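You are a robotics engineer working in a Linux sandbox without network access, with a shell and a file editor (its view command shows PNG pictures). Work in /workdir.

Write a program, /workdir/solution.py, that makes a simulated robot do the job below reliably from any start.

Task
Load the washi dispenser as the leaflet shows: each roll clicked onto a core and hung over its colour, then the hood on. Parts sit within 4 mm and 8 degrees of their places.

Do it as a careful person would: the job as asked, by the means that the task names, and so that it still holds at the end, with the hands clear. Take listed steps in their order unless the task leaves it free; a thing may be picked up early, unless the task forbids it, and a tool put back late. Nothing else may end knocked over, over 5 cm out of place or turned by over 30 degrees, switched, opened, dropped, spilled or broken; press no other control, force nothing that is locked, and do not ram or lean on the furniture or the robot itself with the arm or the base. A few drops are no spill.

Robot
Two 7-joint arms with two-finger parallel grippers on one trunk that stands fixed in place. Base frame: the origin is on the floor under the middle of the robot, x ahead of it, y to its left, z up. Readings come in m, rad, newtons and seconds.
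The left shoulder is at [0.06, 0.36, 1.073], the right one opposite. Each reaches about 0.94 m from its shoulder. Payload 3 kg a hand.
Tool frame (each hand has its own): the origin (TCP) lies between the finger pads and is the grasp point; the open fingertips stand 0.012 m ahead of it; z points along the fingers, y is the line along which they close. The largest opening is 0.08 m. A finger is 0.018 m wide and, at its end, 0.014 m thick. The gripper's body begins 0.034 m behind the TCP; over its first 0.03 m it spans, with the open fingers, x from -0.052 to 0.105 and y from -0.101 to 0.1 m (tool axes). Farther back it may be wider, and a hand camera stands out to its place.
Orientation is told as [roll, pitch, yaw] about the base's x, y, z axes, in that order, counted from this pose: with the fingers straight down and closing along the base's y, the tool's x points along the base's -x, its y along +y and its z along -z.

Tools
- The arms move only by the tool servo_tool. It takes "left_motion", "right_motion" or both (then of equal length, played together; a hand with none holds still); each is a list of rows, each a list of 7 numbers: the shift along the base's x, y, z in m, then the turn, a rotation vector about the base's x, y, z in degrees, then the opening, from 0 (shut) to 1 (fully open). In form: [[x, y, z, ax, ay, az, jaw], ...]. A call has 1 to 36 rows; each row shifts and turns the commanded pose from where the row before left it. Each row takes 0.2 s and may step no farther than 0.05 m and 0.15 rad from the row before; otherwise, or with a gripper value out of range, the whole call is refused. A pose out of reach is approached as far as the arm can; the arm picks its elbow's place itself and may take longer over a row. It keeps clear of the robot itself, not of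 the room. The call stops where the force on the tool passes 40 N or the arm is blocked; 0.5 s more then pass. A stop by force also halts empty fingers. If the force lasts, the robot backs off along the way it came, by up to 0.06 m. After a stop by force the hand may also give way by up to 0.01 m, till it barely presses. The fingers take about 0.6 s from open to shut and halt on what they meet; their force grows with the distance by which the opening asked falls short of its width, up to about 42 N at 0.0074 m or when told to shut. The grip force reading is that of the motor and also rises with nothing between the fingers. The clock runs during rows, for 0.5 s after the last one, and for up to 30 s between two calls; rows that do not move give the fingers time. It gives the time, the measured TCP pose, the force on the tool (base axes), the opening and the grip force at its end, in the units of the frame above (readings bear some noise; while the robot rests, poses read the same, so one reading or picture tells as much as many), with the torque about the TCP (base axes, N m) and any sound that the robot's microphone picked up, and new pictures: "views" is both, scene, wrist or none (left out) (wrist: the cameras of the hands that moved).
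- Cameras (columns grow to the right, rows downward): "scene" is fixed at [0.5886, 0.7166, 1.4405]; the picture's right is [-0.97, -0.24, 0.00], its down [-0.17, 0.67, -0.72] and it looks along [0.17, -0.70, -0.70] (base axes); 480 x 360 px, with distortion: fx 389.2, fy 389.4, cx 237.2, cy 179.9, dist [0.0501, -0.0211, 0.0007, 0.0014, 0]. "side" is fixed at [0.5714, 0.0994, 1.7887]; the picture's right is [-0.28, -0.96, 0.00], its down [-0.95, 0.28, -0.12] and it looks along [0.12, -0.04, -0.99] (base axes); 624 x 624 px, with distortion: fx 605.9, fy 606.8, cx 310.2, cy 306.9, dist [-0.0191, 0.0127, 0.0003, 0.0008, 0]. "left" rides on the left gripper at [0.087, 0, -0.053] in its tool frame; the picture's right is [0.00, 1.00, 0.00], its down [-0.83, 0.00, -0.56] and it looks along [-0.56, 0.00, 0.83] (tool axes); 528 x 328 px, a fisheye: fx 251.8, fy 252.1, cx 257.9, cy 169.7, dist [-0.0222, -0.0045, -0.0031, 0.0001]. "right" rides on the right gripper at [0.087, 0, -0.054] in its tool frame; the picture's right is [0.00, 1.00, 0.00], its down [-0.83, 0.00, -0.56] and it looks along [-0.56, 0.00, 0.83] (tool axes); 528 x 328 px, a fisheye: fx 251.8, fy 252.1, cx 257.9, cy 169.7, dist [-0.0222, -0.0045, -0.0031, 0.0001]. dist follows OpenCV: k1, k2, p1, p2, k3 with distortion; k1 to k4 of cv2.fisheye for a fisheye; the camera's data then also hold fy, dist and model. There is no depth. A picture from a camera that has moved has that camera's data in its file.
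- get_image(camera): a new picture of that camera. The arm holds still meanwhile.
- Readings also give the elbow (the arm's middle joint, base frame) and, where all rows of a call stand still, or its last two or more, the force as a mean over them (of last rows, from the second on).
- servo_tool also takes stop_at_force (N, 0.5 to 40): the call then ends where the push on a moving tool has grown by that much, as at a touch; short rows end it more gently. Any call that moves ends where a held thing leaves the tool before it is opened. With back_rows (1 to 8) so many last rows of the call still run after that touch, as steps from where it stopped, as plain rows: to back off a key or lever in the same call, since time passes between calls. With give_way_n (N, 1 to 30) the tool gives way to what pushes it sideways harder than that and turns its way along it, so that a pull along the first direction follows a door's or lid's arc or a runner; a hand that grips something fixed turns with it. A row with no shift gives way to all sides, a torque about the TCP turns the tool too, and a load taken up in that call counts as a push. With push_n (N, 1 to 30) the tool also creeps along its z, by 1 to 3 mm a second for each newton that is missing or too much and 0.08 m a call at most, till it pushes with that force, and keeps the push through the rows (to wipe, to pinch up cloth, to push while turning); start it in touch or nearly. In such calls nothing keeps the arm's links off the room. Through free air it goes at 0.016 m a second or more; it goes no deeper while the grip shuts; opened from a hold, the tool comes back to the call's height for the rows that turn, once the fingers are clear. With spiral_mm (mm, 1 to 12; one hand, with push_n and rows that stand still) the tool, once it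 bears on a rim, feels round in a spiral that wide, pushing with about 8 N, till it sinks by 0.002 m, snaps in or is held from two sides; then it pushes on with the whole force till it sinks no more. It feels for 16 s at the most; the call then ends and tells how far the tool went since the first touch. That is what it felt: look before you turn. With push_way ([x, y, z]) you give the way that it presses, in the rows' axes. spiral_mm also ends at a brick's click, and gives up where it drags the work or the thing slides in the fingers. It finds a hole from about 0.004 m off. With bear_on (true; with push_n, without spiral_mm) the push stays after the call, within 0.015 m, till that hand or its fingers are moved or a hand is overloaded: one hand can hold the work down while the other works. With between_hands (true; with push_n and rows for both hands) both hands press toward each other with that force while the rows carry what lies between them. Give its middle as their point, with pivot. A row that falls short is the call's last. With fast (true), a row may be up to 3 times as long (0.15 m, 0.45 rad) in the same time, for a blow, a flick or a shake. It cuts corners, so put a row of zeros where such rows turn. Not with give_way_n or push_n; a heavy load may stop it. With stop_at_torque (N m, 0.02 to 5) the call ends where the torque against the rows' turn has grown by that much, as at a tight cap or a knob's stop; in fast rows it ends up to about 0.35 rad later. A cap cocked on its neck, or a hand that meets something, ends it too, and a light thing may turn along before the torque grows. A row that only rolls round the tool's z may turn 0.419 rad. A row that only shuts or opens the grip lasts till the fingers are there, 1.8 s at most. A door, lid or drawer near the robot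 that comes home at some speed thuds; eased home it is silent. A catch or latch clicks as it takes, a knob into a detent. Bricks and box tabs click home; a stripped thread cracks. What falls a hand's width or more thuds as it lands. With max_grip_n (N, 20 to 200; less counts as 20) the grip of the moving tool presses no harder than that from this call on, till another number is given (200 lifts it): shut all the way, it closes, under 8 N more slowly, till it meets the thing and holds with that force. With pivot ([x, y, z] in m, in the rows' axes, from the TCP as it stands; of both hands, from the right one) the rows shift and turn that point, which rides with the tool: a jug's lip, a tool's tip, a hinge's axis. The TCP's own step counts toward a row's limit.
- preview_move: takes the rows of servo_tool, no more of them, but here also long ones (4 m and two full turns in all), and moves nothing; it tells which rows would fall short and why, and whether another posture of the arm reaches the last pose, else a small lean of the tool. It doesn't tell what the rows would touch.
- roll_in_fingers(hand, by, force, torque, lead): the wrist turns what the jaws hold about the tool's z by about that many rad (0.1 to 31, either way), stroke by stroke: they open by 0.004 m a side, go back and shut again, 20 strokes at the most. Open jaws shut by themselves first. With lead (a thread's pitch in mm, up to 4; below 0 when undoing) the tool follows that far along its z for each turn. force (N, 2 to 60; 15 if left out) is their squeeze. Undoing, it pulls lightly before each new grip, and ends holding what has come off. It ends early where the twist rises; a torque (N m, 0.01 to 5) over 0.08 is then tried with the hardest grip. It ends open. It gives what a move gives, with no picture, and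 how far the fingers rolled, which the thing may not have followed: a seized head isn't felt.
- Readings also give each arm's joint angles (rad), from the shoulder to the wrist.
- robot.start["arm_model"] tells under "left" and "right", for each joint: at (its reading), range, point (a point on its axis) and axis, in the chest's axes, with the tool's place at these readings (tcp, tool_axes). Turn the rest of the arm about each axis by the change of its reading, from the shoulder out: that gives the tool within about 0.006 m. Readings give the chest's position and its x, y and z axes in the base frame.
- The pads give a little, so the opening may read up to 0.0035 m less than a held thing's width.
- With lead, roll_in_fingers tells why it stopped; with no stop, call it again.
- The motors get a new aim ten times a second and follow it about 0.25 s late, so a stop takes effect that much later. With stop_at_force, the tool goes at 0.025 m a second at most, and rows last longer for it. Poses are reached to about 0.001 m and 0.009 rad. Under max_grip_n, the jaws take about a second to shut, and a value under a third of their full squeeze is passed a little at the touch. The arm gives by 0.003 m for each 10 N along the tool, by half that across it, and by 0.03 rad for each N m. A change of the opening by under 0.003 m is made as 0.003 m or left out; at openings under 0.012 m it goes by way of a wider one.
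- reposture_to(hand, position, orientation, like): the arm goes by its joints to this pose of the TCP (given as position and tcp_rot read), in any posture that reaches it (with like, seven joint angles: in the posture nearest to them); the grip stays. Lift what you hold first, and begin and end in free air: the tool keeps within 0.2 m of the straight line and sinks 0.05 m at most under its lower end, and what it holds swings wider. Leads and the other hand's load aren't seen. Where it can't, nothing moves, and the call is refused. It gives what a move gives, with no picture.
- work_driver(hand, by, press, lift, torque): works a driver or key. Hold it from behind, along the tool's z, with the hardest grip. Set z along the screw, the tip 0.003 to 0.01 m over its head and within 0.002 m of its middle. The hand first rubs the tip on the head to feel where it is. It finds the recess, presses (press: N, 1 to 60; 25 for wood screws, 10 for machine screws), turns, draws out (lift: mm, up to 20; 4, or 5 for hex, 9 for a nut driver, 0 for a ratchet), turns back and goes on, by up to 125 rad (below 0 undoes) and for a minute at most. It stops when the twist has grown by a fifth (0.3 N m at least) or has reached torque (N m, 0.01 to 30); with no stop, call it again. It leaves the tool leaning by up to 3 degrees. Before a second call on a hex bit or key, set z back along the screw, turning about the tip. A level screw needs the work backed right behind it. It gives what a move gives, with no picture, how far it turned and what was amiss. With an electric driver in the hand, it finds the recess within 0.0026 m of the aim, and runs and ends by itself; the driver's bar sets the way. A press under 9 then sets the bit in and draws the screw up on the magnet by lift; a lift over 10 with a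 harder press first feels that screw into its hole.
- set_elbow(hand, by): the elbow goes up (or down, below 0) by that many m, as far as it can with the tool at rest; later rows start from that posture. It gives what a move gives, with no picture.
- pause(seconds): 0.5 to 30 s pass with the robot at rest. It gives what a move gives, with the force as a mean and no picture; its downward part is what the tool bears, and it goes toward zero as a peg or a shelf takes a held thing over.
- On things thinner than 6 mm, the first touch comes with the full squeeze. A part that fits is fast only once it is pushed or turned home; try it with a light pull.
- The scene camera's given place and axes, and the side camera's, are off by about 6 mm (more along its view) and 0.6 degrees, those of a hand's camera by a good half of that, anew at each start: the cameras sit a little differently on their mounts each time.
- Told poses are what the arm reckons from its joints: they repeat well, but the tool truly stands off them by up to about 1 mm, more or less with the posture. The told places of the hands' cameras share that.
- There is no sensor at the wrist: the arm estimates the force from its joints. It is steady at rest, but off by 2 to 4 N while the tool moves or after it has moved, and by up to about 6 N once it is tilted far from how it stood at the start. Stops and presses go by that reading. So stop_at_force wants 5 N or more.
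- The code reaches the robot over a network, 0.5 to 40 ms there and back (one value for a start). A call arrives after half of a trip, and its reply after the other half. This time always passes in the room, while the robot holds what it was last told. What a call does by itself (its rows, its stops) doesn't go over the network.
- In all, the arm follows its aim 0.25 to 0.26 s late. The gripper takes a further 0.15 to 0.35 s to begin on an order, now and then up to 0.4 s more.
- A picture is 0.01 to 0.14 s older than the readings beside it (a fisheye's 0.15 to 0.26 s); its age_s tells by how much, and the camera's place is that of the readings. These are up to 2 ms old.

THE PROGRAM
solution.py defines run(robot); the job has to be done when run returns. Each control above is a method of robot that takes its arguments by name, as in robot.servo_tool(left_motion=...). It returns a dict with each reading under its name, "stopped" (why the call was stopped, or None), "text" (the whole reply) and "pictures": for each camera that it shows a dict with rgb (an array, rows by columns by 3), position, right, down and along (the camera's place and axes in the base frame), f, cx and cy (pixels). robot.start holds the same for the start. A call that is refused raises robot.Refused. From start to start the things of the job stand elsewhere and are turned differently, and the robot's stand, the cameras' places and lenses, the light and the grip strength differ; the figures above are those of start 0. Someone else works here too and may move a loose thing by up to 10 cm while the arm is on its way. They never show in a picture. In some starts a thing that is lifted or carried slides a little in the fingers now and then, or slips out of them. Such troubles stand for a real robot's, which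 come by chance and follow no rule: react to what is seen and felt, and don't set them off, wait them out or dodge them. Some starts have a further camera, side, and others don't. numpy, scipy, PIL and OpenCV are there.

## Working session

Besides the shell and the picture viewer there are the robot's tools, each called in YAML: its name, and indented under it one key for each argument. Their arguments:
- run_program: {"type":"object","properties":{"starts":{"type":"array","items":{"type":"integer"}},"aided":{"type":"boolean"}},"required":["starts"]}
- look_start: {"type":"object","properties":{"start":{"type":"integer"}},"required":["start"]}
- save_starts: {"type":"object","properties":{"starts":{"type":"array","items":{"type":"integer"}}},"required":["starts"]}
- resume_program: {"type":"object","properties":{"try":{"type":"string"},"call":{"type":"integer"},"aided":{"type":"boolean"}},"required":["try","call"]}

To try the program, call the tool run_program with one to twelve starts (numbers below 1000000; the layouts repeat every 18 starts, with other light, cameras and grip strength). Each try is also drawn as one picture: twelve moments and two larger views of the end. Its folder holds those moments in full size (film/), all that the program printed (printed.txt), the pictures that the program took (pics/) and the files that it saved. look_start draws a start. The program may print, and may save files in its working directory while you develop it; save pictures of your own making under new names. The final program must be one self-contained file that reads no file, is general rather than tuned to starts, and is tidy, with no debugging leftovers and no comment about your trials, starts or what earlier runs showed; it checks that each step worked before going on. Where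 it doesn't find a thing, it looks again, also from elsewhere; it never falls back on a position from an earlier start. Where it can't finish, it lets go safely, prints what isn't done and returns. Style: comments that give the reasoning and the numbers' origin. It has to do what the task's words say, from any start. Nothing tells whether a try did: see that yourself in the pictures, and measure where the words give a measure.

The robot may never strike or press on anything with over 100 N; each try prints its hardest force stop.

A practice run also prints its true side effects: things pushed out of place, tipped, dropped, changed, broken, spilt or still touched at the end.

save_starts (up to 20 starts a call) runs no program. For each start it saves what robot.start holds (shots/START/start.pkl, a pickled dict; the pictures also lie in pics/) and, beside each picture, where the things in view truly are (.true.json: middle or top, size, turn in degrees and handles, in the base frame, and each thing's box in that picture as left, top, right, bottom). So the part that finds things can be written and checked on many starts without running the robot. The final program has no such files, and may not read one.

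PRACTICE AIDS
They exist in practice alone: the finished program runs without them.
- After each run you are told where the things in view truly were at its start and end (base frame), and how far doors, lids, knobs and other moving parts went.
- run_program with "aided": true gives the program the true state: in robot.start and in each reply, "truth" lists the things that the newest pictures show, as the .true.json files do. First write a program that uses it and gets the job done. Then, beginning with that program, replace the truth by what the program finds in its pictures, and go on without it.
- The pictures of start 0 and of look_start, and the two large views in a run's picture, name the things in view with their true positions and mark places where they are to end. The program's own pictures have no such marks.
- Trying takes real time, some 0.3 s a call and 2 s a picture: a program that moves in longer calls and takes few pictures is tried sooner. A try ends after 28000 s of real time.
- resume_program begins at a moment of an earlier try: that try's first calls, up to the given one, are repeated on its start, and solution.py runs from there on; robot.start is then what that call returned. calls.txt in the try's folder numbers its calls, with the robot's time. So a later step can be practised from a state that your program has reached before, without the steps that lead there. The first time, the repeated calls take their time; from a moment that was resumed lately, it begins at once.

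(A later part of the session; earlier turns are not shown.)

```bash
cd /workdir && sed -n 84,160p src/g_job.py; echo ------; cat v/sim.py; echo ------; cat v/t7.py; echo -----; cat dev/ed.py
```

```text
        cost, arm, tool, q = min(choices, key=lambda choice: choice[0])
        return [self.eyes.view(arm)] if np.isfinite(cost) and self.travel(arm, tool, q) else []

    def look_around(self, point, arms=None):
        """Views from two sides, 70 degrees apart, which tell depth as one cannot."""
        return self.look(point, -35, 0, 0.2, arms) + self.look(point, 35, 0, 0.2, arms)

    # -- finding things -------------------------------------------------------------------------------------------

    def survey(self):
        scene = self.scene
        for x, y, z, lean in ((0.5, 0.2, 1.12, 15), (0.45, 0.22, 1.18, 5), (0.58, 0.22, 1.1, 25)):
            for arm, side in zip(self.arms, (1, -1)):
                arm.opening = FULL_OPENING
                arm.move(shift((x, side * y, z)) @ spin(Y, lean) @ DOWN)
            views = self.calibrate([self.eyes.view(arm) for arm in self.arms])
            if views:
                break
            self.withdraw()
        else:
            raise Unfinished("the board with the dispenser was not found")
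        self.find_cores(views)
        for thing in scene.missing():
            found = self.eyes.search(thing, views, thorough=False)
            if found:
                thing.pose = found.pose
                if found.agreement < thing.sure - 0.1:
                    thing.lose()

    def calibrate(self, overview):
        """Shows each camera its half of the table, and the dispenser from all sides. Returns the views, or None."""
        scene = self.scene
        found = self.eyes.find_board(overview) and self.eyes.search(scene.dispenser, overview, thorough=False)
        if not found or found.agreement < 0.3:
            return None
        scene.dispenser.pose = found.pose
        views, edges = [], []
        for arm, side, places in zip(self.arms, (1, -1), ((0.26, 0.04), (-0.38, -0.17))):
            for y in places:
                views += self.look(apply(scene.board, np.array([[0.045, y, 0]]))[0], 0, 15, 0.3, [arm])
            own = []
            for yaw, lean in ((30, 35), (-10, -22), (-70, -10), (-90, 30), (-40, 10), (10, 5), (50, 0)):
                if len(own) < 4:
                    for view in self.look(found.pose[:3, 3], side * yaw, lean, 0.22, [arm]):
                        views.append(view)
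                        own += filter(None, [self.eyes.gauge(view)])
            if len(own) < 3:
                return None
            edges += own
        return views if self.eyes.calibrate(edges, overview) else None

    def find_cores(self, views):
        """Takes more views along the board until they show a core for every roll."""
        cores = self.eyes.find_cores(views)
        for y, yaw in grid((0.24, 0.08, -0.08, -0.24), (0, -50)):
            if len(cores) < len(COLOURS):
                views = views + self.look(apply(self.scene.board, np.array([[0, y, SEAT_Z]]))[0], yaw, 15, 0.24)
                cores = self.eyes.find_cores(views)
        self.scene.cores, self.scene.posts = cores, list(cores)

    def check_posts(self):
        """Looks at every post again, as a core that is still needed may have been overlooked."""
        for post in self.scene.posts:
            views = self.look_around(post[:3, 3])
            if views and self.eyes.core(views, post) is not None:
                self.scene.cores.append(post)
        if not self.scene.cores:
            raise Unfinished("no core is left on the posts")

    def find(self, thing):
        """Looks for a missing thing, first around where it was and then all over the table, until it is sure."""
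        board = self.scene.board
        places = [(point, 0, 0.3) for point in apply(board, grid((0.1, -0.1), (0, -0.22, -0.44, 0.22, 0.44), (0,)))]
        places += [(point, yaw, 0.25) for point, _, _ in places for yaw in (-60, 60)]
        if thing.last is not None:
            places[:0] = [(np.append(thing.last[:2], board[2, 3]), yaw, 0.26) for yaw in (0, -50, 50)]
        for point, yaw, reach in places:
------
# planner-level run of whole layouts
exec(open('dev/vis2.py').read())
RUN={0:'014_start0',1:'014_start1',2:'018_start2',3:'014_start3',5:'014_start5',6:'014_start6',**{k:f'017_start{k}' for k in (4,7,8,9,10,11,12,13,14,15,16,17)}}
def play(start,sc):
    job=planner_for(start,sc); steps=[]; tot=[0]
    def bring(thing,plan,*a,**k):
        ch=plan.arm.chain; q,_=ch.follow(plan.q,way(plan.take,plan.stops(),step=0.03)); q=np.vstack([plan.q,q]); m,r=ch.spheres(q)
        w=(clearance(m[:,:7,None],sc.standing(thing)+sc.floor())-r[:7]).min()
        steps.append('%s%s%.0f'%(thing.name[0],[k for k,v in globals().items() if v is plan.hold][0][0],plan.cost)+('(%.0f)'%(w*1000) if w<0.015 else '')); thing.pose=plan.target; tot[0]+=plan.cost; return True
    def hung(rolls,views):
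        for r in rolls: r.placed=True
    job.bring=bring; job.look_around=lambda *a:[]; job.check_hung=hung; job.survey=lambda:None; job.eyes.view=lambda a:None
    def cover():
        p=job.planner.plan(sc.hood,BY_KNOB,[(0,sc.place(sc.hood))]); bring(sc.hood,p); sc.hood.placed=True
    job.cover=cover
    t=time.process_time()
    try: job.do(); r='ok'
    except Unfinished as e: r='FAIL'
    return r,'%.0fs'%(time.process_time()-t),'%.0f'%tot[0],' '.join(steps)
for start,run in sorted(RUN.items()):
    if start%2==int(sys.argv[1]):
        for k in range(15,25):
            v,sc=at(run,k)
            if 'pick' in v.d['tag']: break
        print(start,*play(start,sc),flush=True)
------
exec(open('dev/vis2.py').read())
(v1,sc),(v2,_)=at('020_start7',143),at('020_start7',144); V=[v1,v2]; hood=sc.hood; parts=hood.parts()
T=true_hood(v1.d,sc.board); print(T[:3,3],hood.pose[:3,3])
shifted = scan(parts, V, [hood.pose], grid(span(0.016, 0.002), span(0.016, 0.002), (0,)), 2 * MM)
ims=[]
for g in (hood.pose,shifted[0]):
    f=fit(parts,V,g,hood.spread); print(((g-T)[:3,3]*1000).round(1),((f.pose-T)[:3,3]*1000).round(1),angle(f.pose[:3,2],Z).round(1),f.agreement,f.evidence)
    for v in V:
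        im=raw(v,2); draw(im,v,parts,f.pose,2); ims.append(im[60:600,180:880])
k=hood.knob(V,hood.pose[:3,3]); print('knob',((k.pose-T)[:3,3]*1000).round(1),k.agreement,k.evidence)
sheet(ims,2)
-----
def sub(path, old, new, count=1):
    s=open(path).read(); assert s.count(old)==count,(path,old,s.count(old)); open(path,'w').write(s.replace(old,new))
A,B,C,D,P,F,G=['/workdir/src/'+n+'.py' for n in('a_head','b_arm','c_vision','d_things','e_plan','f_eyes','g_job')]
```

```bash
cd /workdir && cat dev/log.py; echo -----; cat dev/stress.py; echo -----; cat dev/vis2.py; echo ----; cat sum.sh
```

```text
# ---- development logging
def _wrap():
    import time, inspect, pickle, builtins, traceback
    out=open('log.txt','a',buffering=1)
    def log(*a): builtins.print(*a,file=out)
    np.set_printoptions(suppress=True,linewidth=200)
    S=dict(n=0,truth={},job=None,time=0,known={})
    def who(k=2): return '<'.join(f.function for f in inspect.stack()[k:k+6] if f.function not in('do','run','<listcomp>','<lambda>','<genexpr>','<module>','w','bring') and not f.function.startswith('_'))[:50]
    def wrap(cls,name,static=False):
        def deco(fn):
            orig=getattr(cls,name)
            def w(*a,**k): return fn(orig,*a,**k)
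            setattr(cls,name,staticmethod(w) if static else w)
        return deco
    def note(reply):
        S['time']=reply.get('time',S['time'])
        for t in reply.get('truth') or []:
            if t['name']=='tape core': continue
            S['known'][t['name']]=t
    def tr(thing):
        n={'hood':'dust hood','dispenser':'washi dispenser'}.get(thing.name,thing.name.replace(' roll',' washi roll'))
        return S['truth'].get(n)
    def P(T): return '(%.4f %.4f %.4f t%.0f)'%(*T[:3,3],angle(T[:3,2],Z))
    def vs(thing,pose):
        t=tr(thing)
        if not t or pose is None: return ''
        c=apply(pose,np.array([[0,0,{'hood':-0.033,'dispenser':0.023}.get(thing.name,0)]]))[0]
        y='' if 'roll' in thing.name else ' dyaw %.1f'%((np.degrees(np.arctan2(-pose[0,1],pose[1,1]))-t['yaw'])%180-90)
        e=(c-t['centre'])*1000
        return 'err %s tilt %s%s%s'%(e.round(1),t['tilt'],y,' !!!' if np.abs(e).max()>3 else '')
    @wrap(Arm,'play')
    def _a(orig,self,poses,**k):
        aim=poses[-1]; q0=self.q; r=orig(self,poses,**k)
        if r and len(poses)>4 and S['job'] and S['job'].scene.board is not None:
            pq=self.chain.follow(q0,poses[::2] if len(poses)%2 else poses[1::2])[0][-1]; dev=np.abs(pq-self.q).max(); job=S['job']
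            m,rad=self.chain.spheres(self.q[None]); room=(clearance(m[:,:7,None],job.scene.room())-rad[:7]).min()
            if dev>0.35 or room<0.01: log('   !! posture',self.side,who(3),'dev %.2f room %.3f'%(dev,room),pq.round(2),self.q.round(2))
        x=[l for l in self.text.split('\n') if l and not l.startswith(('left','right','chest','time','stops so far','hardest'))]
        err=(self.pose-aim)[:3,3]*1000
        if x or k or np.abs(err).max()>2 or (len(poses)==1 and self.opening==0): log('      play',self.side,len(poses),*k.values(),'aim',aim[:3,3].round(4),'err',err.round(1),'F',S['F'],'w',self.width,[l[:90] for l in x if 'hardest' not in l] or '', '!!!' if 'leant' in self.text else '')
        return r
    @wrap(Arm,'read')
    def _b(orig,self,reply): orig(self,reply); note(reply); S['F']=reply[self.side+'_ft_force']
    @wrap(Arm,'reposture')
    def _c(orig,self,goal,like):
        robot=self.robot; S['why']=None
        class R:
            Refused=robot.Refused
            def reposture_to(_,**k):
                try: return robot.reposture_to(**k)
                except robot.Refused as e: S['why']=str(e); raise
        self.robot=R(); q=self.q; r=orig(self,goal,like); self.robot=robot
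        if not r: log('   !! reposture',self.side,goal[:3,3].round(3),self.stopped,S['why'],q.round(2),like.round(2))
        return r
    @wrap(Planner,'plan')
    def _d(orig,self,thing,leans,targets,then=None):
        t=time.process_time(); p=orig(self,thing,leans,targets,then)
        f=lambda T:'(%.3f %.3f %.3f yaw %.0f th %.0f sl %.0f)'%(*T[:3,3],np.degrees(np.arctan2(-T[0,1],T[1,1])),np.degrees(np.arcsin(T[2,0])),np.degrees(np.arcsin(T[2,1])))
        if p is not None or not who().startswith('toward_bay') or abs(thing.pose[2,2])<0.9: log('PLAN t=%.0f'%S['time'],who(),thing.name,'%.1fs'%(time.process_time()-t),'none' if p is None else f'{[k for k,v in globals().items() if v is leans][0]} {p.arm.side} cost {p.cost:.1f} {f(p.take)} -> {f(p.put)} h {p.height:.3f}')
        return p
    @wrap(Eyes,'view')
    def _e(orig,self,arm):
        class R:
            def get_image(_,camera): S['o']=robot.get_image(camera=camera); return S['o']
        robot=self.robot; self.robot=R(); v=orig(self,arm); self.robot=robot; S['n']+=1; o=S['o']; note(o)
        S['truth']={t['name']:t for t in o.get('truth') or []}; S['cores']=[t for t in o.get('truth') or [] if t['name']=='tape core']
        log('  view',S['n'],who(),arm.side,arm.pose[:3,3].round(3))
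        sc=self.scene
        pickle.dump(dict(pic=o['pictures'][arm.side],cam=arm.side,tool=arm.pose,width=arm.width,truth=o.get('truth'),tag=who(),mount=arm.mount,gains=arm.gains,
            board=sc.board,cores=sc.cores,posts=sc.posts,things={t.name:dict(vars(t)) for t in sc.things}),open(f"v{S['n']:03d}.pkl",'wb'))
        return v
    FITS=[]
    g=globals(); fit0=g['fit']
    def fit1(*a,**k):
        f=fit0(*a,**k); FITS.append(f); return f
    g['fit']=fit1
    def best(): 
        f=max(FITS,key=lambda f:f.evidence); return 'ag %.2f sight %.2f'%(f.agreement,f.sight)
    @wrap(Eyes,'confirm')
    def _f(orig,self,thing,views):
        FITS.clear(); old=thing.pose; r=orig(self,thing,views)
        log('    confirm',thing.name,r or '!!! LOST',best(),*([P(thing.pose),'moved %.1f mm %.1f deg'%(distance(old,thing.pose)*1000,angle(old[:3,2],thing.pose[:3,2])),vs(thing,thing.pose)] if r else [P(old),tr(thing) and (tr(thing)['centre'],tr(thing)['tilt'])]))
        return r
    @wrap(Eyes,'search')
    def _g(orig,self,thing,views,thorough):
        t=time.process_time(); f=orig(self,thing,views,thorough)
        log('    search',thing.name,'%.1fs'%(time.process_time()-t),f and '%s ag %.2f sight %.2f ev %.0f %s'%(P(f.pose),f.agreement,f.sight,f.evidence,vs(thing,f.pose) if thorough else ''), tr(thing) and thorough and (tr(thing)['centre'],tr(thing)['tilt']) or '')
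        return f
    @wrap(Eyes,'review')
    def _h(orig,self,view,but):
        orig(self,view,but)
        for t in self.scene.missing(): log('    !!! review lost',t.name,t.last.round(4),tr(t) and tr(t)['centre'])
    @wrap(Eyes,'calibrate')
    def _i(orig,self,edges,overview):
        r=orig(self,edges,overview); log('    calibrate',len(edges),r or '!!! FAILED',vs(self.scene.dispenser,self.scene.dispenser.pose)); return r
    @wrap(Eyes,'find_cores')
    def _j(orig,self,views):
        r=orig(self,views); log('    cores',len(r),'' if len(r)==6 else '!!!'); return r
    @wrap(Eyes,'core',True)
    def _k(orig,views,guess):
        r=orig(views,guess)
        if len(views)==1: log('    core','!!! none' if r is None else ((r-guess)[:3,3]*1000).round(1),'ag %.2f sight %.2f'%(FITS[-1].agreement,FITS[-1].sight))
        return r
    for cls in(Roll,Hood):
        @wrap(cls,'in_hand')
        def _l(orig,self,view,held):
            f=orig(self,view,held); G=view.tool@held
            log('    in_hand',self.name,'ag %.2f'%f.agreement,'slid',((f.pose-G)[:3,3]*1000).round(1),'turned %.1f'%(turn_between(G,f.pose) if self.name=='hood' else angle(G[:3,2],f.pose[:3,2])),vs(self,f.pose)); return f
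    @wrap(Hood,'knob',True)
    def _m(orig,views,point):
        f=orig(views,point)
        if who().startswith('cover'): log('    knob',((f.pose[:3,3]-point)*1000).round(1),'ag %.2f'%f.agreement)
        return f
    @wrap(Job,'lower')
    def _n(orig,self,plan,put,near):
        h=orig(self,plan,put,near); log('    lower %.1f'%(h*1000),'!!!' if h>0.0025 else ''); return h
    @wrap(Job,'pick')
    def _o(orig,self,thing,plan,views):
        r=orig(self,thing,plan,views)
        if not r: log('    !! pick failed',thing.name)
        return r
    @wrap(Job,'bring')
    def _p(orig,self,thing,plan,*a,**k):
        r=orig(self,thing,plan,*a,**k)
        if not r and thing.pose is None: log('    !!! missing after bring',thing.name)
        return r
    @wrap(Job,'check_hung')
    def _q(orig,self,rolls,views):
        orig(self,rolls,views)
        for r in rolls:
            if r.pose is not None and self.scene.dispenser.pose is not None:
                b=self.scene.place(r); log('    hung',r.name,r.placed or '!!! NOT',((r.pose-b)[:3,3]@self.scene.dispenser.pose[:3,:3]*1000).round(1),'%.1f'%angle(r.pose[:3,2],b[:3,2]))
    @wrap(Job,'do')
    def _r(orig,self):
        t=time.process_time(); S['job']=self
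        try: orig(self); log('DONE t=%.0f cpu %.0f views %d'%(S['time'],time.process_time()-t,S['n']))
        except BaseException: log('!!! ENDED',traceback.format_exc()); raise
_wrap()
-----


# ---- development only: lets things fall on purpose, to practise the recovery
def _stress(p_roll=0.3,p_hood=0.7):
    orig=Job.carry; S={}
    def carry(self,plan,*stops):
        thing=S['thing']; arm=plan.arm
        rng=S.setdefault('rng',np.random.default_rng(int(abs(self.scene.board[:3,3].sum())*1e7)+SEED))
        hood=thing.name=='hood'
        if len(stops)==3 and distance(stops[0],arm.aim)<0.14 and np.hypot(*(arm.aim-plan.take)[:2,3])<0.005 and rng.random()<(p_hood if hood else p_roll) and S.get(thing.name,0)<(1 if hood else 3):
            S[thing.name]=S.get(thing.name,0)+1
            poses=way(arm.aim,stops,CARRY_STEP); poses=np.concatenate([poses]+[poses[-1:]]*5)
            k=int(rng.integers(2,len(poses)-4)); first=max(0,k-30)
            if first: arm.play(poses[:first])
            part=poses[first:k+4]; before=np.concatenate([arm.aim[None],part[:-1]])
            jaw=np.where(np.arange(first,k+4)<k,0,plan.hold.opening/FULL_OPENING)
            rows=np.column_stack([part[:,:3,3]-before[:,:3,3],np.degrees(rotation_between(before,part)),jaw])
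            arm.read(arm.robot.servo_tool(**{arm.side+'_motion':rows.tolist()})); arm.aim=arm.pose; arm.opening=plan.hold.opening
            print('   !!! STRESS drop',thing.name,getattr(thing,'cored',''),'row',k,'of',len(poses)-5,poses[k+1][:3,3].round(3),file=open('log.txt','a'))
            raise Dropped
        return orig(self,plan,*stops)
    Job.carry=carry; pick=Job.pick
    def pick1(self,thing,*a): S['thing']=thing; return pick(self,thing,*a)
    Job.pick=pick1
SEED=1
_stress()
-----
exec(open('dev/vis.py').read())
exec(compile(open('src/g_job.py').read(),'src/g_job.py','exec'))
def at(run,n):
    """view n of a new-style run, and the scene as it was believed then"""
    d=load(f'runs/{run}/v{n:03d}.pkl'); a=FArm(d['cam']); a.mount,a.gains,a.pose,a.width=d['mount'],d['gains'],d['tool'],d['width']
    v=View(a,d['pic']); v.d=d; sc=Scene(); sc.board,sc.cores,sc.posts=d['board'],d['cores'],d['posts']
    for t in sc.things: vars(t).update(d['things'][t.name])
    return v,sc
def raw(v,sc=2): return cv2.resize(v.lens['rgb'][...,::-1],None,fx=sc,fy=sc,interpolation=cv2.INTER_CUBIC)
def crop(im,v,p,half,sc):
    c=(v.project(p[None])[0]*sc).astype(int); im=np.pad(im,((half,half),(half,half),(0,0))); return im[c[1]:c[1]+2*half,c[0]:c[0]+2*half]
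def planner_for(start,sc):
    st=load(f'shots/{start}/start.pkl'); st.setdefault('stopped',None); st.setdefault('text','')
    class R: pass
    R.start=st; job=Job(R); job.scene=sc; job.planner.scene=sc; job.eyes.scene=sc; return job
----
#!/bin/bash
# summary of the runs with that number
for d in $(ls -dv /workdir/runs/$1_*); do echo "== $(basename $d) $(tail -1 $d/log.txt | cut -c1-100) | replans $(grep -c 'pick failed' $d/log.txt) refusals $(grep -c '!! reposture' $d/log.txt) | $(grep knob $d/log.txt | tr -s ' \n' ' ')"; grep -n -E '!!!|left the tool' $d/log.txt | cut -c1-${2:-170} | head -${3:-12}; done
```

```bash
cd /workdir && grep -n "view 143" runs/020_start7/log.txt; awk '/view 13[0-9] /{f=1} f' runs/020_start7/log.txt | grep -v -E "^  view|hung|confirm .* roll" | cut -c1-200 | head -120; cat dev/vis.py | head -60
```

```text
527:  view 143 look<look_around<cover right [ 0.548 -0.233  0.886]
    search purple roll 0.7s (0.6025 0.0017 0.7707 t89) ag 0.93 sight 1.00 ev 131 err [ 0.5 -0.3 -0.3] tilt 90 ([0.602, 0.002, 0.771], 90)
PLAN t=1191 toward_bay<advance<advance purple roll 0.1s ACROSS left cost 2.1 (0.600 0.003 0.779 yaw -111 th -1 sl 20) -> (0.690 -0.102 0.795 yaw -87 th -0 sl 0) h 0.853
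      play left 1 12 aim [0.599  0.0027 0.7785] err [ 0.  -0.5 -0.3] F [0.7, 0.8, 2.2] w 0.0637  
      play left 1 aim [0.599  0.0027 0.7785] err [ 0.  -0.5 -0.3] F [0.8, 0.6, 2.1] w 0.0426  
   !!! STRESS drop purple roll True row 5 of 12 [ 0.635 -0.039  0.853]
    !!! missing after bring purple roll
    search purple roll 0.3s (0.6134 -0.0571 0.7619 t161) ag 0.98 sight 1.00 ev 82 err [ 0.4  0.9 -1.1] tilt 161 ([0.613, -0.058, 0.763], 161)
    search purple roll 0.7s (0.6136 -0.0572 0.7639 t158) ag 0.86 sight 1.00 ev 130 err [0.6 0.8 0.9] tilt 161 ([0.613, -0.058, 0.763], 161)
PLAN t=1227 toward_bay<advance<advance purple roll 0.2s ACROSS right cost 15.1 (0.601 -0.051 0.774 yaw 162 th 50 sl 11) -> (0.685 -0.097 0.802 yaw -87 th -19 sl 20) h 0.860
PLAN t=1227 toward_bay<advance<advance purple roll 0.7s HALF_WAY right cost 6.9 (0.612 -0.058 0.769 yaw 20 th -24 sl 3) -> (0.750 -0.202 0.775 yaw 93 th 44 sl 10) h 0.843
      play right 1 12 aim [ 0.612  -0.0583  0.7685] err [ 0.4 -1.   8.9] F [1.0, 1.3, 0.1] w 0.0641 ['stopped in row 1 (right hand): the force on the tool changed by as much as was asked; the '] 
    !! pick failed purple roll
PLAN t=1245 toward_bay<advance<advance purple roll 0.1s ACROSS right cost 16.1 (0.602 -0.051 0.773 yaw 162 th 53 sl 9) -> (0.684 -0.097 0.802 yaw -87 th -19 sl 20) h 0.860
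PLAN t=1245 toward_bay<advance<advance purple roll 1.1s HALF_WAY right cost 7.9 (0.609 -0.054 0.774 yaw -18 th -28 sl -9) -> (0.769 -0.197 0.780 yaw 93 th 45 sl -0) h 0.858
      play right 1 12 aim [ 0.6088 -0.0538  0.774 ] err [ 0.5  0.1 -0.3] F [-2.5, 3.7, -1.9] w 0.0641  
      play right 1 aim [ 0.6088 -0.0538  0.774 ] err [ 0.3  0.2 -0.3] F [-2.3, 3.8, -1.9] w 0.043  
    in_hand purple roll ag 0.98 slid [-0.8  1.1 -0.7] turned 1.2 err [ 0.3 -0.3  0.2] tilt 91
      play right 1 6 aim [ 0.7694 -0.1978  0.7762] err [-0.5  0.4  3.6] F [-3.1, 2.3, 1.0] w 0.043 ['stopped in row 1 (right hand): the force on the tool changed by as much as was asked; the '] 
    lower -0.4 
PLAN t=1268 toward_bay<advance<advance purple roll 0.1s ACROSS right cost 0.3 (0.769 -0.205 0.774 yaw 93 th 0 sl -0) -> (0.690 -0.102 0.790 yaw 93 th -0 sl -0) h 0.838
      play right 1 12 aim [ 0.7655 -0.2061  0.7738] err [-0.1 -0.   0.5] F [0.2, 1.9, 2.0] w 0.064  
      play right 1 aim [ 0.7655 -0.2061  0.7738] err [-0.2 -0.1 -0. ] F [-1.3, 1.6, -1.4] w 0.0426  
    in_hand purple roll ag 0.99 slid [-0.6  0.6  0.8] turned 0.2 err [ 0.3 -0.5  0.8] tilt 90
    confirm dispenser True ag 0.98 sight 0.28 (0.6873 -0.0243 0.7489 t0) moved 0.9 mm 0.0 deg err [ 0.3  0.7 -0.1] tilt 0 dyaw -0.2
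      play right 2 6 aim [ 0.6914 -0.103   0.7845] err [0.1 0.  4.6] F [-1.7, 0.1, 0.2] w 0.0425 ['stopped in row 2 (right hand): the force on the tool changed by as much as was asked; the '] 
    lower 0.6 
    confirm dispenser True ag 0.99 sight 0.52 (0.6869 -0.0243 0.7486 t0) moved 0.5 mm 0.0 deg err [ 0.9  0.7 -0.4] tilt 0 dyaw -0.4
    confirm dispenser True ag 0.96 sight 0.39 (0.6873 -0.0251 0.7489 t0) moved 0.9 mm 0.0 deg err [ 1.3 -0.1 -0.1] tilt 0 dyaw -0.4
    confirm hood True ag 0.68 sight 0.95 (0.5624 -0.2444 0.8252 t2) moved 8.3 mm 2.3 deg err [-4.5  0.9  4.2] tilt 0 dyaw -1.4 !!!
PLAN t=1306 cover hood 0.3s BY_KNOB right cost 1.4 (0.562 -0.244 0.827 yaw -0 th -2 sl -1) -> (0.687 -0.025 0.830 yaw 3 th 0 sl 0) h 0.895
    confirm hood True ag 0.69 sight 0.97 (0.5620 -0.2447 0.8250 t3) moved 0.5 mm 0.3 deg err [-4.7  0.5  4.1] tilt 0 dyaw -1.4 !!!
      play right 1 12 aim [ 0.562  -0.2447  0.8267] err [ 0.1 -0.6  0.4] F [0.1, -0.3, 0.3] w 0.0465  
      play right 1 aim [ 0.562  -0.2447  0.8267] err [ 0.3 -0.1  0.4] F [-2.4, -0.2, -0.8] w 0.0192  
    in_hand hood ag 0.31 slid [1.1 0.4 0.7] turned 1.5 err [-4.1 -0.8  4. ] tilt 2 dyaw -1.8 !!!
    confirm dispenser True ag 1.00 sight 0.43 (0.6869 -0.0252 0.7488 t0) moved 0.4 mm 0.0 deg err [ 0.9 -0.2 -0.2] tilt 0 dyaw -0.1
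      play right 3 6 aim [ 0.6873 -0.0254  0.8264] err [-0.1 -0.2 20.3] F [-1.6, 1.6, -0.1] w 0.0189 ['stopped in row 3 (right hand): the force on the tool changed by as much as was asked; the '] 
    lower 16.3 !!!
    in_hand hood ag 0.32 slid [-0.3  0.2 -4.8] turned 4.8 err [-5.9  0.3  3.6] tilt 6 dyaw -4.9 !!!
    confirm dispenser True ag 0.95 sight 0.44 (0.6868 -0.0251 0.7489 t0) moved 0.2 mm 0.0 deg err [ 0.8 -0.1 -0.1] tilt 0 dyaw -0.3
      play right 3 6 aim [ 0.6871 -0.0252  0.8264] err [ 0.1  0.6 20.3] F [-2.3, 1.8, -1.0] w 0.0189 ['stopped in row 3 (right hand): the force on the tool changed by as much as was asked; the '] 
    lower 16.3 !!!
    in_hand hood ag 0.33 slid [-0.5  0.6 -4.6] turned 3.9 err [-6.   0.9  4.6] tilt 5 dyaw -4.5 !!!
    confirm dispenser True ag 0.95 sight 0.43 (0.6869 -0.0249 0.7489 t0) moved 0.3 mm 0.0 deg err [-0.1  0.1 -0.1] tilt 0 dyaw -0.3
      play right 3 6 aim [ 0.6892 -0.0249  0.8264] err [-0.  -0.6 20.5] F [-1.3, 0.3, -1.4] w 0.0189 ['stopped in row 3 (right hand): the force on the tool changed by as much as was asked; the '] 
    lower 16.5 !!!
    in_hand hood ag 0.29 slid [ 0.5  0.2 -5.5] turned 2.4 err [-2.7  0.3  2.8] tilt 6 dyaw -4.4
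    confirm dispenser True ag 0.96 sight 0.43 (0.6873 -0.0251 0.7490 t0) moved 0.4 mm 0.0 deg err [ 0.3 -0.1 -0. ] tilt 0 dyaw -0.3
      play right 3 6 aim [ 0.6856 -0.0253  0.8265] err [ 0.6 -0.  20.2] F [-1.0, 0.3, -1.9] w 0.0189 ['stopped in row 3 (right hand): the force on the tool changed by as much as was asked; the '] 
    lower 16.2 !!!
    in_hand hood ag 0.29 slid [-0.   0.2 -2.9] turned 4.0 err [-5.5  0.1  5.8] tilt 4 dyaw -4.4 !!!
    confirm dispenser True ag 0.91 sight 0.44 (0.6872 -0.0255 0.7490 t0) moved 0.4 mm 0.0 deg err [ 0.2 -0.5 -0. ] tilt 0 dyaw -0.3
      play right 3 6 aim [ 0.6874 -0.0236  0.8265] err [ 0.1 -0.  52.7] F [0.3, 2.1, -2.9] w 0.0189 ['stopped in row 2 (right hand): the force on the tool changed by as much as was asked; the '] 
    lower 48.7 !!!
    in_hand hood ag 0.29 slid [ 0.1  0.1 -3.2] turned 1.2 err [-3.7  0.6  5.5] tilt 5 dyaw -5.0 !!!
    confirm dispenser True ag 0.96 sight 0.44 (0.6868 -0.0254 0.7491 t0) moved 0.4 mm 0.0 deg err [-0.2 -0.4  0.1] tilt 0 dyaw -0.3
      play right 3 6 aim [ 0.6873 -0.0275  0.8266] err [-0.8  0.8 21.6] F [-1.2, 3.1, -2.0] w 0.0189 ['stopped in row 3 (right hand): the force on the tool changed by as much as was asked; the '] 
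    lower 17.6 !!!
      play right 1 6 aim [ 0.5623 -0.2448  0.8231] err [ 0.8 -0.6  8.9] F [-1.6, 2.4, -0.6] w 0.0189 ['stopped in row 1 (right hand): the force on the tool changed by as much as was asked; the '] 
    lower 4.9 !!!
    confirm dispenser True ag 0.96 sight 0.42 (0.6875 -0.0258 0.7490 t0) moved 0.8 mm 0.0 deg err [0.5 0.2 0. ] tilt 0 dyaw -0.3
    confirm hood True ag 0.50 sight 0.95 (0.5608 -0.2437 0.8253 t4) moved 5.3 mm 1.4 deg err [-6.5 -0.1  4.4] tilt 0 dyaw -6.6 !!!
PLAN t=1376 cover hood 0.3s BY_KNOB left cost 1.4 (0.561 -0.244 0.827 yaw -1 th -3 sl -2) -> (0.688 -0.026 0.830 yaw 3 th -0 sl -0) h 0.895
    confirm hood True ag 0.49 sight 0.97 (0.5646 -0.2448 0.8221 t1) moved 5.1 mm 3.2 deg err [-4.2 -0.1  1.1] tilt 0 dyaw -6.1 !!!
    !! pick failed hood
    confirm dispenser True ag 0.98 sight 0.38 (0.6869 -0.0255 0.7491 t0) moved 0.7 mm 0.0 deg err [-0.1  0.5  0.1] tilt 0 dyaw -0.3
    confirm hood True ag 0.55 sight 0.95 (0.5688 -0.2449 0.8208 t4) moved 4.4 mm 4.0 deg err [-2.3 -0.1 -0.1] tilt 0 dyaw -6.1
PLAN t=1403 cover hood 0.3s BY_KNOB right cost 1.7 (0.569 -0.245 0.823 yaw 20 th 3 sl 1) -> (0.687 -0.026 0.830 yaw 23 th -0 sl -0) h 0.895
    confirm hood True ag 0.53 sight 0.96 (0.5687 -0.2451 0.8205 t3) moved 0.4 mm 0.6 deg err [-2.  -0.2 -0.4] tilt 0 dyaw -5.9
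      play right 1 12 aim [ 0.5688 -0.245   0.8222] err [-0.2 -0.6  0.2] F [-1.7, 0.8, -0.2] w 0.0459  
      play right 1 aim [ 0.5688 -0.245   0.8222] err [-0.1 -0.6  0.2] F [-0.3, -0.6, -1.0] w 0.0191  
    in_hand hood ag 0.33 slid [-0.3 -0.5  1.5] turned 1.8 err [-1.4 -0.2  0.5] tilt 3 dyaw -5.1
    confirm dispenser True ag 0.98 sight 0.40 (0.6872 -0.0261 0.7489 t0) moved 0.6 mm 0.0 deg err [ 0.2 -0.1 -0.1] tilt 0 dyaw -0.3
      play right 3 6 aim [ 0.6871 -0.0266  0.8263] err [-0.5 -0.3 44. ] F [-1.5, 0.1, -0.2] w 0.0191 ['stopped in row 2 (right hand): the force on the tool changed by as much as was asked; the '] 
    lower 40.0 !!!
    in_hand hood ag 0.32 slid [-0.6 -0.6  2.2] turned 3.3 err [-3.6 -1.2  1.2] tilt 2 dyaw -6.3 !!!
    confirm dispenser True ag 0.96 sight 0.43 (0.6873 -0.0259 0.7488 t0) moved 0.3 mm 0.0 deg err [ 0.3  0.1 -0.2] tilt 0 dyaw -0.2
      play right 3 6 aim [ 0.6872 -0.0264  0.8262] err [0.4 0.  8.3] F [0.4, 3.4, -0.7] w 0.0191 ['stopped in row 3 (right hand): the force on the tool changed by as much as was asked; the '] 
    lower 4.3 !!!
    in_hand hood ag 0.31 slid [ 0.7 -0.   0.6] turned 3.0 err [-0.4 -0.  -0.3] tilt 0 dyaw -5.3
    confirm dispenser True ag 0.96 sight 0.43 (0.6874 -0.0260 0.7489 t0) moved 0.2 mm 0.0 deg err [ 0.4 -0.  -0.1] tilt 0 dyaw -0.3
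      play right 3 6 aim [ 0.6893 -0.0265  0.8263] err [-0.4 -0.1  8.8] F [-1.2, 2.6, -1.9] w 0.0191 ['stopped in row 3 (right hand): the force on the tool changed by as much as was asked; the '] 
    lower 4.8 !!!
    in_hand hood ag 0.32 slid [-1.  -0.6  1.4] turned 4.0 err [1.3 0.6 0.7] tilt 1 dyaw -5.7
    confirm dispenser True ag 0.97 sight 0.43 (0.6880 -0.0263 0.7489 t0) moved 0.6 mm 0.0 deg err [ 1.  -0.3 -0.1] tilt 0 dyaw 0.1
      play right 3 6 aim [ 0.6859 -0.0269  0.8263] err [1.2 0.4 8.3] F [-0.1, 0.4, -1.8] w 0.0191 ['stopped in row 3 (right hand): the force on the tool changed by as much as was asked; the '] 
    lower 4.3 !!!
    in_hand hood ag 0.34 slid [ 1.  -0.   0.2] turned 4.1 err [-1.2 -0.2  0.1] tilt 0 dyaw -5.2
    confirm dispenser True ag 0.94 sight 0.44 (0.6872 -0.0263 0.7490 t0) moved 0.8 mm 0.0 deg err [ 0.2 -0.3  0. ] tilt 0 dyaw 0.3
      play right 3 6 aim [ 0.687  -0.0249  0.8264] err [ 0.5 -1.   8.2] F [-1.9, 3.9, 0.3] w 0.0191 ['stopped in row 3 (right hand): the force on the tool changed by as much as was asked; the '] 
    lower 4.2 !!!
    in_hand hood ag 0.32 slid [ 0.6 -0.1  0.6] turned 3.3 err [-1.   0.  -0.5] tilt 0 dyaw -5.8
    confirm dispenser True ag 0.97 sight 0.42 (0.6873 -0.0263 0.7489 t0) moved 0.1 mm 0.0 deg err [ 0.3 -0.3 -0.1] tilt 0 dyaw 0.3
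      play right 3 6 aim [ 0.6873 -0.0288  0.8263] err [-0.3  1.7  8.4] F [0.5, 3.6, -1.6] w 0.0191 ['stopped in row 3 (right hand): the force on the tool changed by as much as was asked; the '] 
    lower 4.4 !!!
      play right 1 6 aim [ 0.5687 -0.2456  0.8184] err [ 0.2 -0.   5.4] F [-2.4, 2.1, -1.0] w 0.0191 ['stopped in row 1 (right hand): the force on the tool changed by as much as was asked; the '] 
    lower 1.4 
    confirm dispenser True ag 0.97 sight 0.38 (0.6870 -0.0271 0.7491 t0) moved 0.9 mm 0.0 deg err [ 1.  -0.1  0.1] tilt 0 dyaw -0.3
    confirm hood True ag 0.51 sight 0.95 (0.5676 -0.2457 0.8203 t2) moved 2.1 mm 1.2 deg err [-0.4  0.1 -0.7] tilt 0 dyaw -6.1
PLAN t=1487 cover hood 0.3s BY_KNOB left cost 1.4 (0.568 -0.246 0.822 yaw -0 th 2 sl -0) -> (0.687 -0.027 0.830 yaw 4 th 0 sl 0) h 0.895
    confirm hood True ag 0.52 sight 0.97 (0.5678 -0.2457 0.8199 t2) moved 0.4 mm 0.1 deg err [-0.3  0.1 -1.1] tilt 0 dyaw -6.0
      play left 1 12 aim [ 0.5678 -0.2457  0.8216] err [-0.2  0.2 -0.6] F [0.1, -0.9, 2.5] w 0.0456  
      play left 1 aim [ 0.5678 -0.2457  0.8216] err [-0.3  0.2 -0.6] F [0.2, -0.7, 3.0] w 0.0192  
    in_hand hood ag 0.33 slid [-0.5  0.7  1.9] turned 4.2 err [-2.8  0.2  0.6] tilt 2 dyaw -6.8
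    confirm dispenser True ag 0.98 sight 0.35 (0.6864 -0.0267 0.7489 t0) moved 0.7 mm 0.0 deg err [ 0.4  0.3 -0.1] tilt 0 dyaw -0.4
      play left 3 6 aim [ 0.686  -0.0266  0.8255] err [0.5 0.2 7.6] F [0.4, -1.2, 0.2] w 0.0192 ['stopped in row 3 (left hand): the force on the tool changed by as much as was asked; the c'] 
    lower 3.6 !!!
    in_hand hood ag 0.35 slid [-0.3  0.6  1.6] turned 3.4 err [-1.5  0.  -0.1] tilt 0 dyaw -6.2
    confirm dispenser True ag 0.96 sight 0.38 (0.6864 -0.0267 0.7489 t0) moved 0.1 mm 0.0 deg err [ 0.4  0.3 -0.1] tilt 0 dyaw -0.3
      play left 3 6 aim [ 0.6861 -0.0265  0.8255] err [0.8 0.  7.4] F [0.3, -0.2, -0.7] w 0.0192 ['stopped in row 3 (left hand): the force on the tool changed by as much as was asked; the c'] 
    lower 3.4 !!!
    in_hand hood ag 0.28 slid [-0.2  0.5  1.4] turned 0.8 err [ 0.2 -0.1 -0.3] tilt 0 dyaw -6.3
    confirm dispenser True ag 0.97 sight 0.39 (0.6859 -0.0267 0.7488 t0) moved 0.5 mm 0.0 deg err [-0.1  0.3 -0.2] tilt 0 dyaw -0.1
      play left 3 6 aim [ 0.6875 -0.0264  0.8254] err [-0.9 -0.4  7.4] F [-1.3, 0.0, 3.1] w 0.0192 ['stopped in row 3 (left hand): the force on the tool changed by as much as was asked; the c'] 
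    lower 3.4 !!!
    in_hand hood ag 0.31 slid [-0.5  0.6  1.5] turned 0.5 err [ 1.2  0.7 -0.6] tilt 0 dyaw -5.9
    confirm dispenser True ag 0.93 sight 0.41 (0.6862 -0.0267 0.7487 t0) moved 0.3 mm 0.0 deg err [ 0.2  0.3 -0.3] tilt 0 dyaw 0.1
      play left 3 6 aim [ 0.6838 -0.0267  0.8253] err [ 0.7  0.4 15.9] F [2.0, -1.3, 1.2] w 0.0192 ['stopped in row 3 (left hand): the force on the tool changed by as much as was asked; the c'] 
    lower 11.9 !!!
    in_hand hood ag 0.32 slid [-1.1  0.5  1.8] turned 3.1 err [ 1.   0.2 -0.5] tilt 1 dyaw -5.3
    confirm dispenser True ag 0.98 sight 0.38 (0.6854 -0.0262 0.7487 t0) moved 0.9 mm 0.0 deg err [-0.6 -0.2 -0.3] tilt 0 dyaw 0.3
import sys,glob,pickle,json,os,time
for _f in ('a_head','b_arm','c_vision','d_things','e_plan','f_eyes'):
    if os.path.exists(f'src/{_f}.py'): exec(compile(open(f'src/{_f}.py').read(),f'src/{_f}.py','exec'))
np.set_printoptions(suppress=True,linewidth=200)
def load(f): return pickle.load(open(f,'rb'))
def told(p):
    T=shift(p['position']); T[:3,:3]=Rotation.from_matrix(np.transpose([p['right'],p['down'],p['along']])).as_matrix(); return T
class FArm:
    def __init__(s,side): s.side=side; s.mount=None; s.gains=np.ones(3,np.float32)
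def mkview(d,arms):
    a=arms[d['cam']]; a.pose=d['tool']; a.width=d['width']
    if a.mount is None: a.mount=np.linalg.inv(a.pose)@told(d['pic'])
    v=View(a,d['pic']); v.d=d; return v
def truth(d,name):
    t=[t for t in d['truth'] if t['name'].startswith(name)]
    return t[0] if t else None
def canvas(v,sc=2):
    im=v.lens['rgb'][...,::-1].copy(); im[v.clear<0.5]=(im[v.clear<0.5]*0.6+(60,0,60)).astype(np.uint8)
    return cv2.resize(im,None,fx=sc,fy=sc,interpolation=cv2.INTER_CUBIC)
def dots(im,px,col,sc=2,r=1):
    for p in px: cv2.circle(im,(int((p[0]+.5)*sc*8-4),int((p[1]+.5)*sc*8-4)),r*8,col,-1,cv2.LINE_AA,3)
def draw(im,v,parts,pose,sc=2,blocks=()):
    for part,P,_,inw in outlines(parts,v,pose,3.5):
        s=v.shows(P,blocks); dots(im,v.project(P[s]),(255,0,255),sc); dots(im,v.project(P[~s]),(0,0,0),sc)
def sheet(ims,cols,out='v/m.png'):
    H=max(i.shape[0] for i in ims); W=max(i.shape[1] for i in ims)
    ims=[np.pad(i,((0,H-i.shape[0]),(0,W-i.shape[1]),(0,0))) for i in ims]
    while len(ims)%cols: ims.append(ims[0]*0)
    cv2.imwrite(out,np.vstack([np.hstack(ims[i:i+cols]) for i in range(0,len(ims),cols)]))
PAL=dict(white=(255,255,255),board=(60,70,60),wood=(70,110,140),red=(0,0,255),orange=(0,140,255),yellow=(0,255,255),green=(0,220,0),blue=(255,140,0),purple=(220,0,180))
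def classes(v): return sum(v.shares[k][...,None]*np.array(c) for k,c in PAL.items()).clip(0,255).astype(np.uint8)
RUNS=[r for r in sorted(glob.glob('runs/006_*')+glob.glob('runs/009_*')) if len(glob.glob(r+'/v*.pkl'))>10]
def begin(run):
    arms={s:FArm(s) for s in('left','right')}; D=[load(f) for f in sorted(glob.glob(f'{run}/v*.pkl'))]
    eyes=Eyes(None,list(arms.values()),Scene()); over=[mkview(d,arms) for d in D[:2]]
    f=eyes.find_board(over); return arms,D,eyes,over,f
def first(D,name): return [truth(d,name) for d in D if truth(d,name)][0]
def yawof(T): return np.degrees(np.arctan2(-T[0,1],T[1,1]))
def ready(run):
    """calibrated arms and scene; views made afresh"""
    c=f'v/cal_{run[5:]}.pkl'
    if os.path.exists(c):
        arms={s:FArm(s) for s in('left','right')}; D=[load(f) for f in sorted(glob.glob(f'{run}/v*.pkl'))]
        eyes=Eyes(None,list(arms.values()),Scene()); m,g,eyes.scene.board,eyes.scene.dispenser.pose=load(c)
        for s in arms: arms[s].mount=m[s]; arms[s].gains=g[s]
    else:
        arms,D,eyes,over,f=begin(run); V=[mkview(d,arms) for d in D[2:] if 'survey' in d['tag']]; sc=eyes.scene
        sc.dispenser.pose=eyes.search(sc.dispenser,V[:2]+over,False).pose; eyes.calibrate([e for e in map(eyes.gauge,V) if e],over)
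        pickle.dump(({s:a.mount for s,a in arms.items()},{s:a.gains for s,a in arms.items()},sc.board,sc.dispenser.pose),open(c,'wb'))
    return arms,D,eyes
def true_hood(d,board):
    t=truth(d,'dust'); R=spin(Z,t['yaw']-90)
    if t['tilt']>2: R=R@spin(Y,t['tilt']*np.sign(R[0,0])*np.sign(t['centre'][0]-board[0,3]))
    return shift(t['centre'])@R@shift((0,0,0.033))
```

```bash
cd /workdir && export OMP_NUM_THREADS=1 OPENBLAS_NUM_THREADS=1; python v/t7.py; grep -h "confirm hood" runs/01[47]_*/log.txt runs/020_*/log.txt | cut -c1-170 | sed 's/confirm hood//' | awk '{$1=$1};1' | grep '!!!'
```

```text
[ 0.568 -0.246  0.821] [ 0.56929987 -0.24490717  0.82066345]
[ 1.3  1.1 -0.3] [-5.6  1.6  4.2] 2.3 0.6845466155810983 412.5
[-0.7  1.1 -0.3] [-5.7  1.6  4.2] 2.4 0.6845466155810983 412.5
knob [ 0.7  0.3 -0.4] 0.84375 49.0
True ag 0.68 sight 0.95 (0.5624 -0.2444 0.8252 t2) moved 8.3 mm 2.3 deg err [-4.5 0.9 4.2] tilt 0 dyaw -1.4 !!!
True ag 0.69 sight 0.97 (0.5620 -0.2447 0.8250 t3) moved 0.5 mm 0.3 deg err [-4.7 0.5 4.1] tilt 0 dyaw -1.4 !!!
True ag 0.50 sight 0.95 (0.5608 -0.2437 0.8253 t4) moved 5.3 mm 1.4 deg err [-6.5 -0.1 4.4] tilt 0 dyaw -6.6 !!!
True ag 0.49 sight 0.97 (0.5646 -0.2448 0.8221 t1) moved 5.1 mm 3.2 deg err [-4.2 -0.1 1.1] tilt 0 dyaw -6.1 !!!
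!!! LOST ag 0.44 sight 0.97 (0.5667 -0.2466 0.8205 t1) ([0.566, -0.247, 0.788], 0)
```

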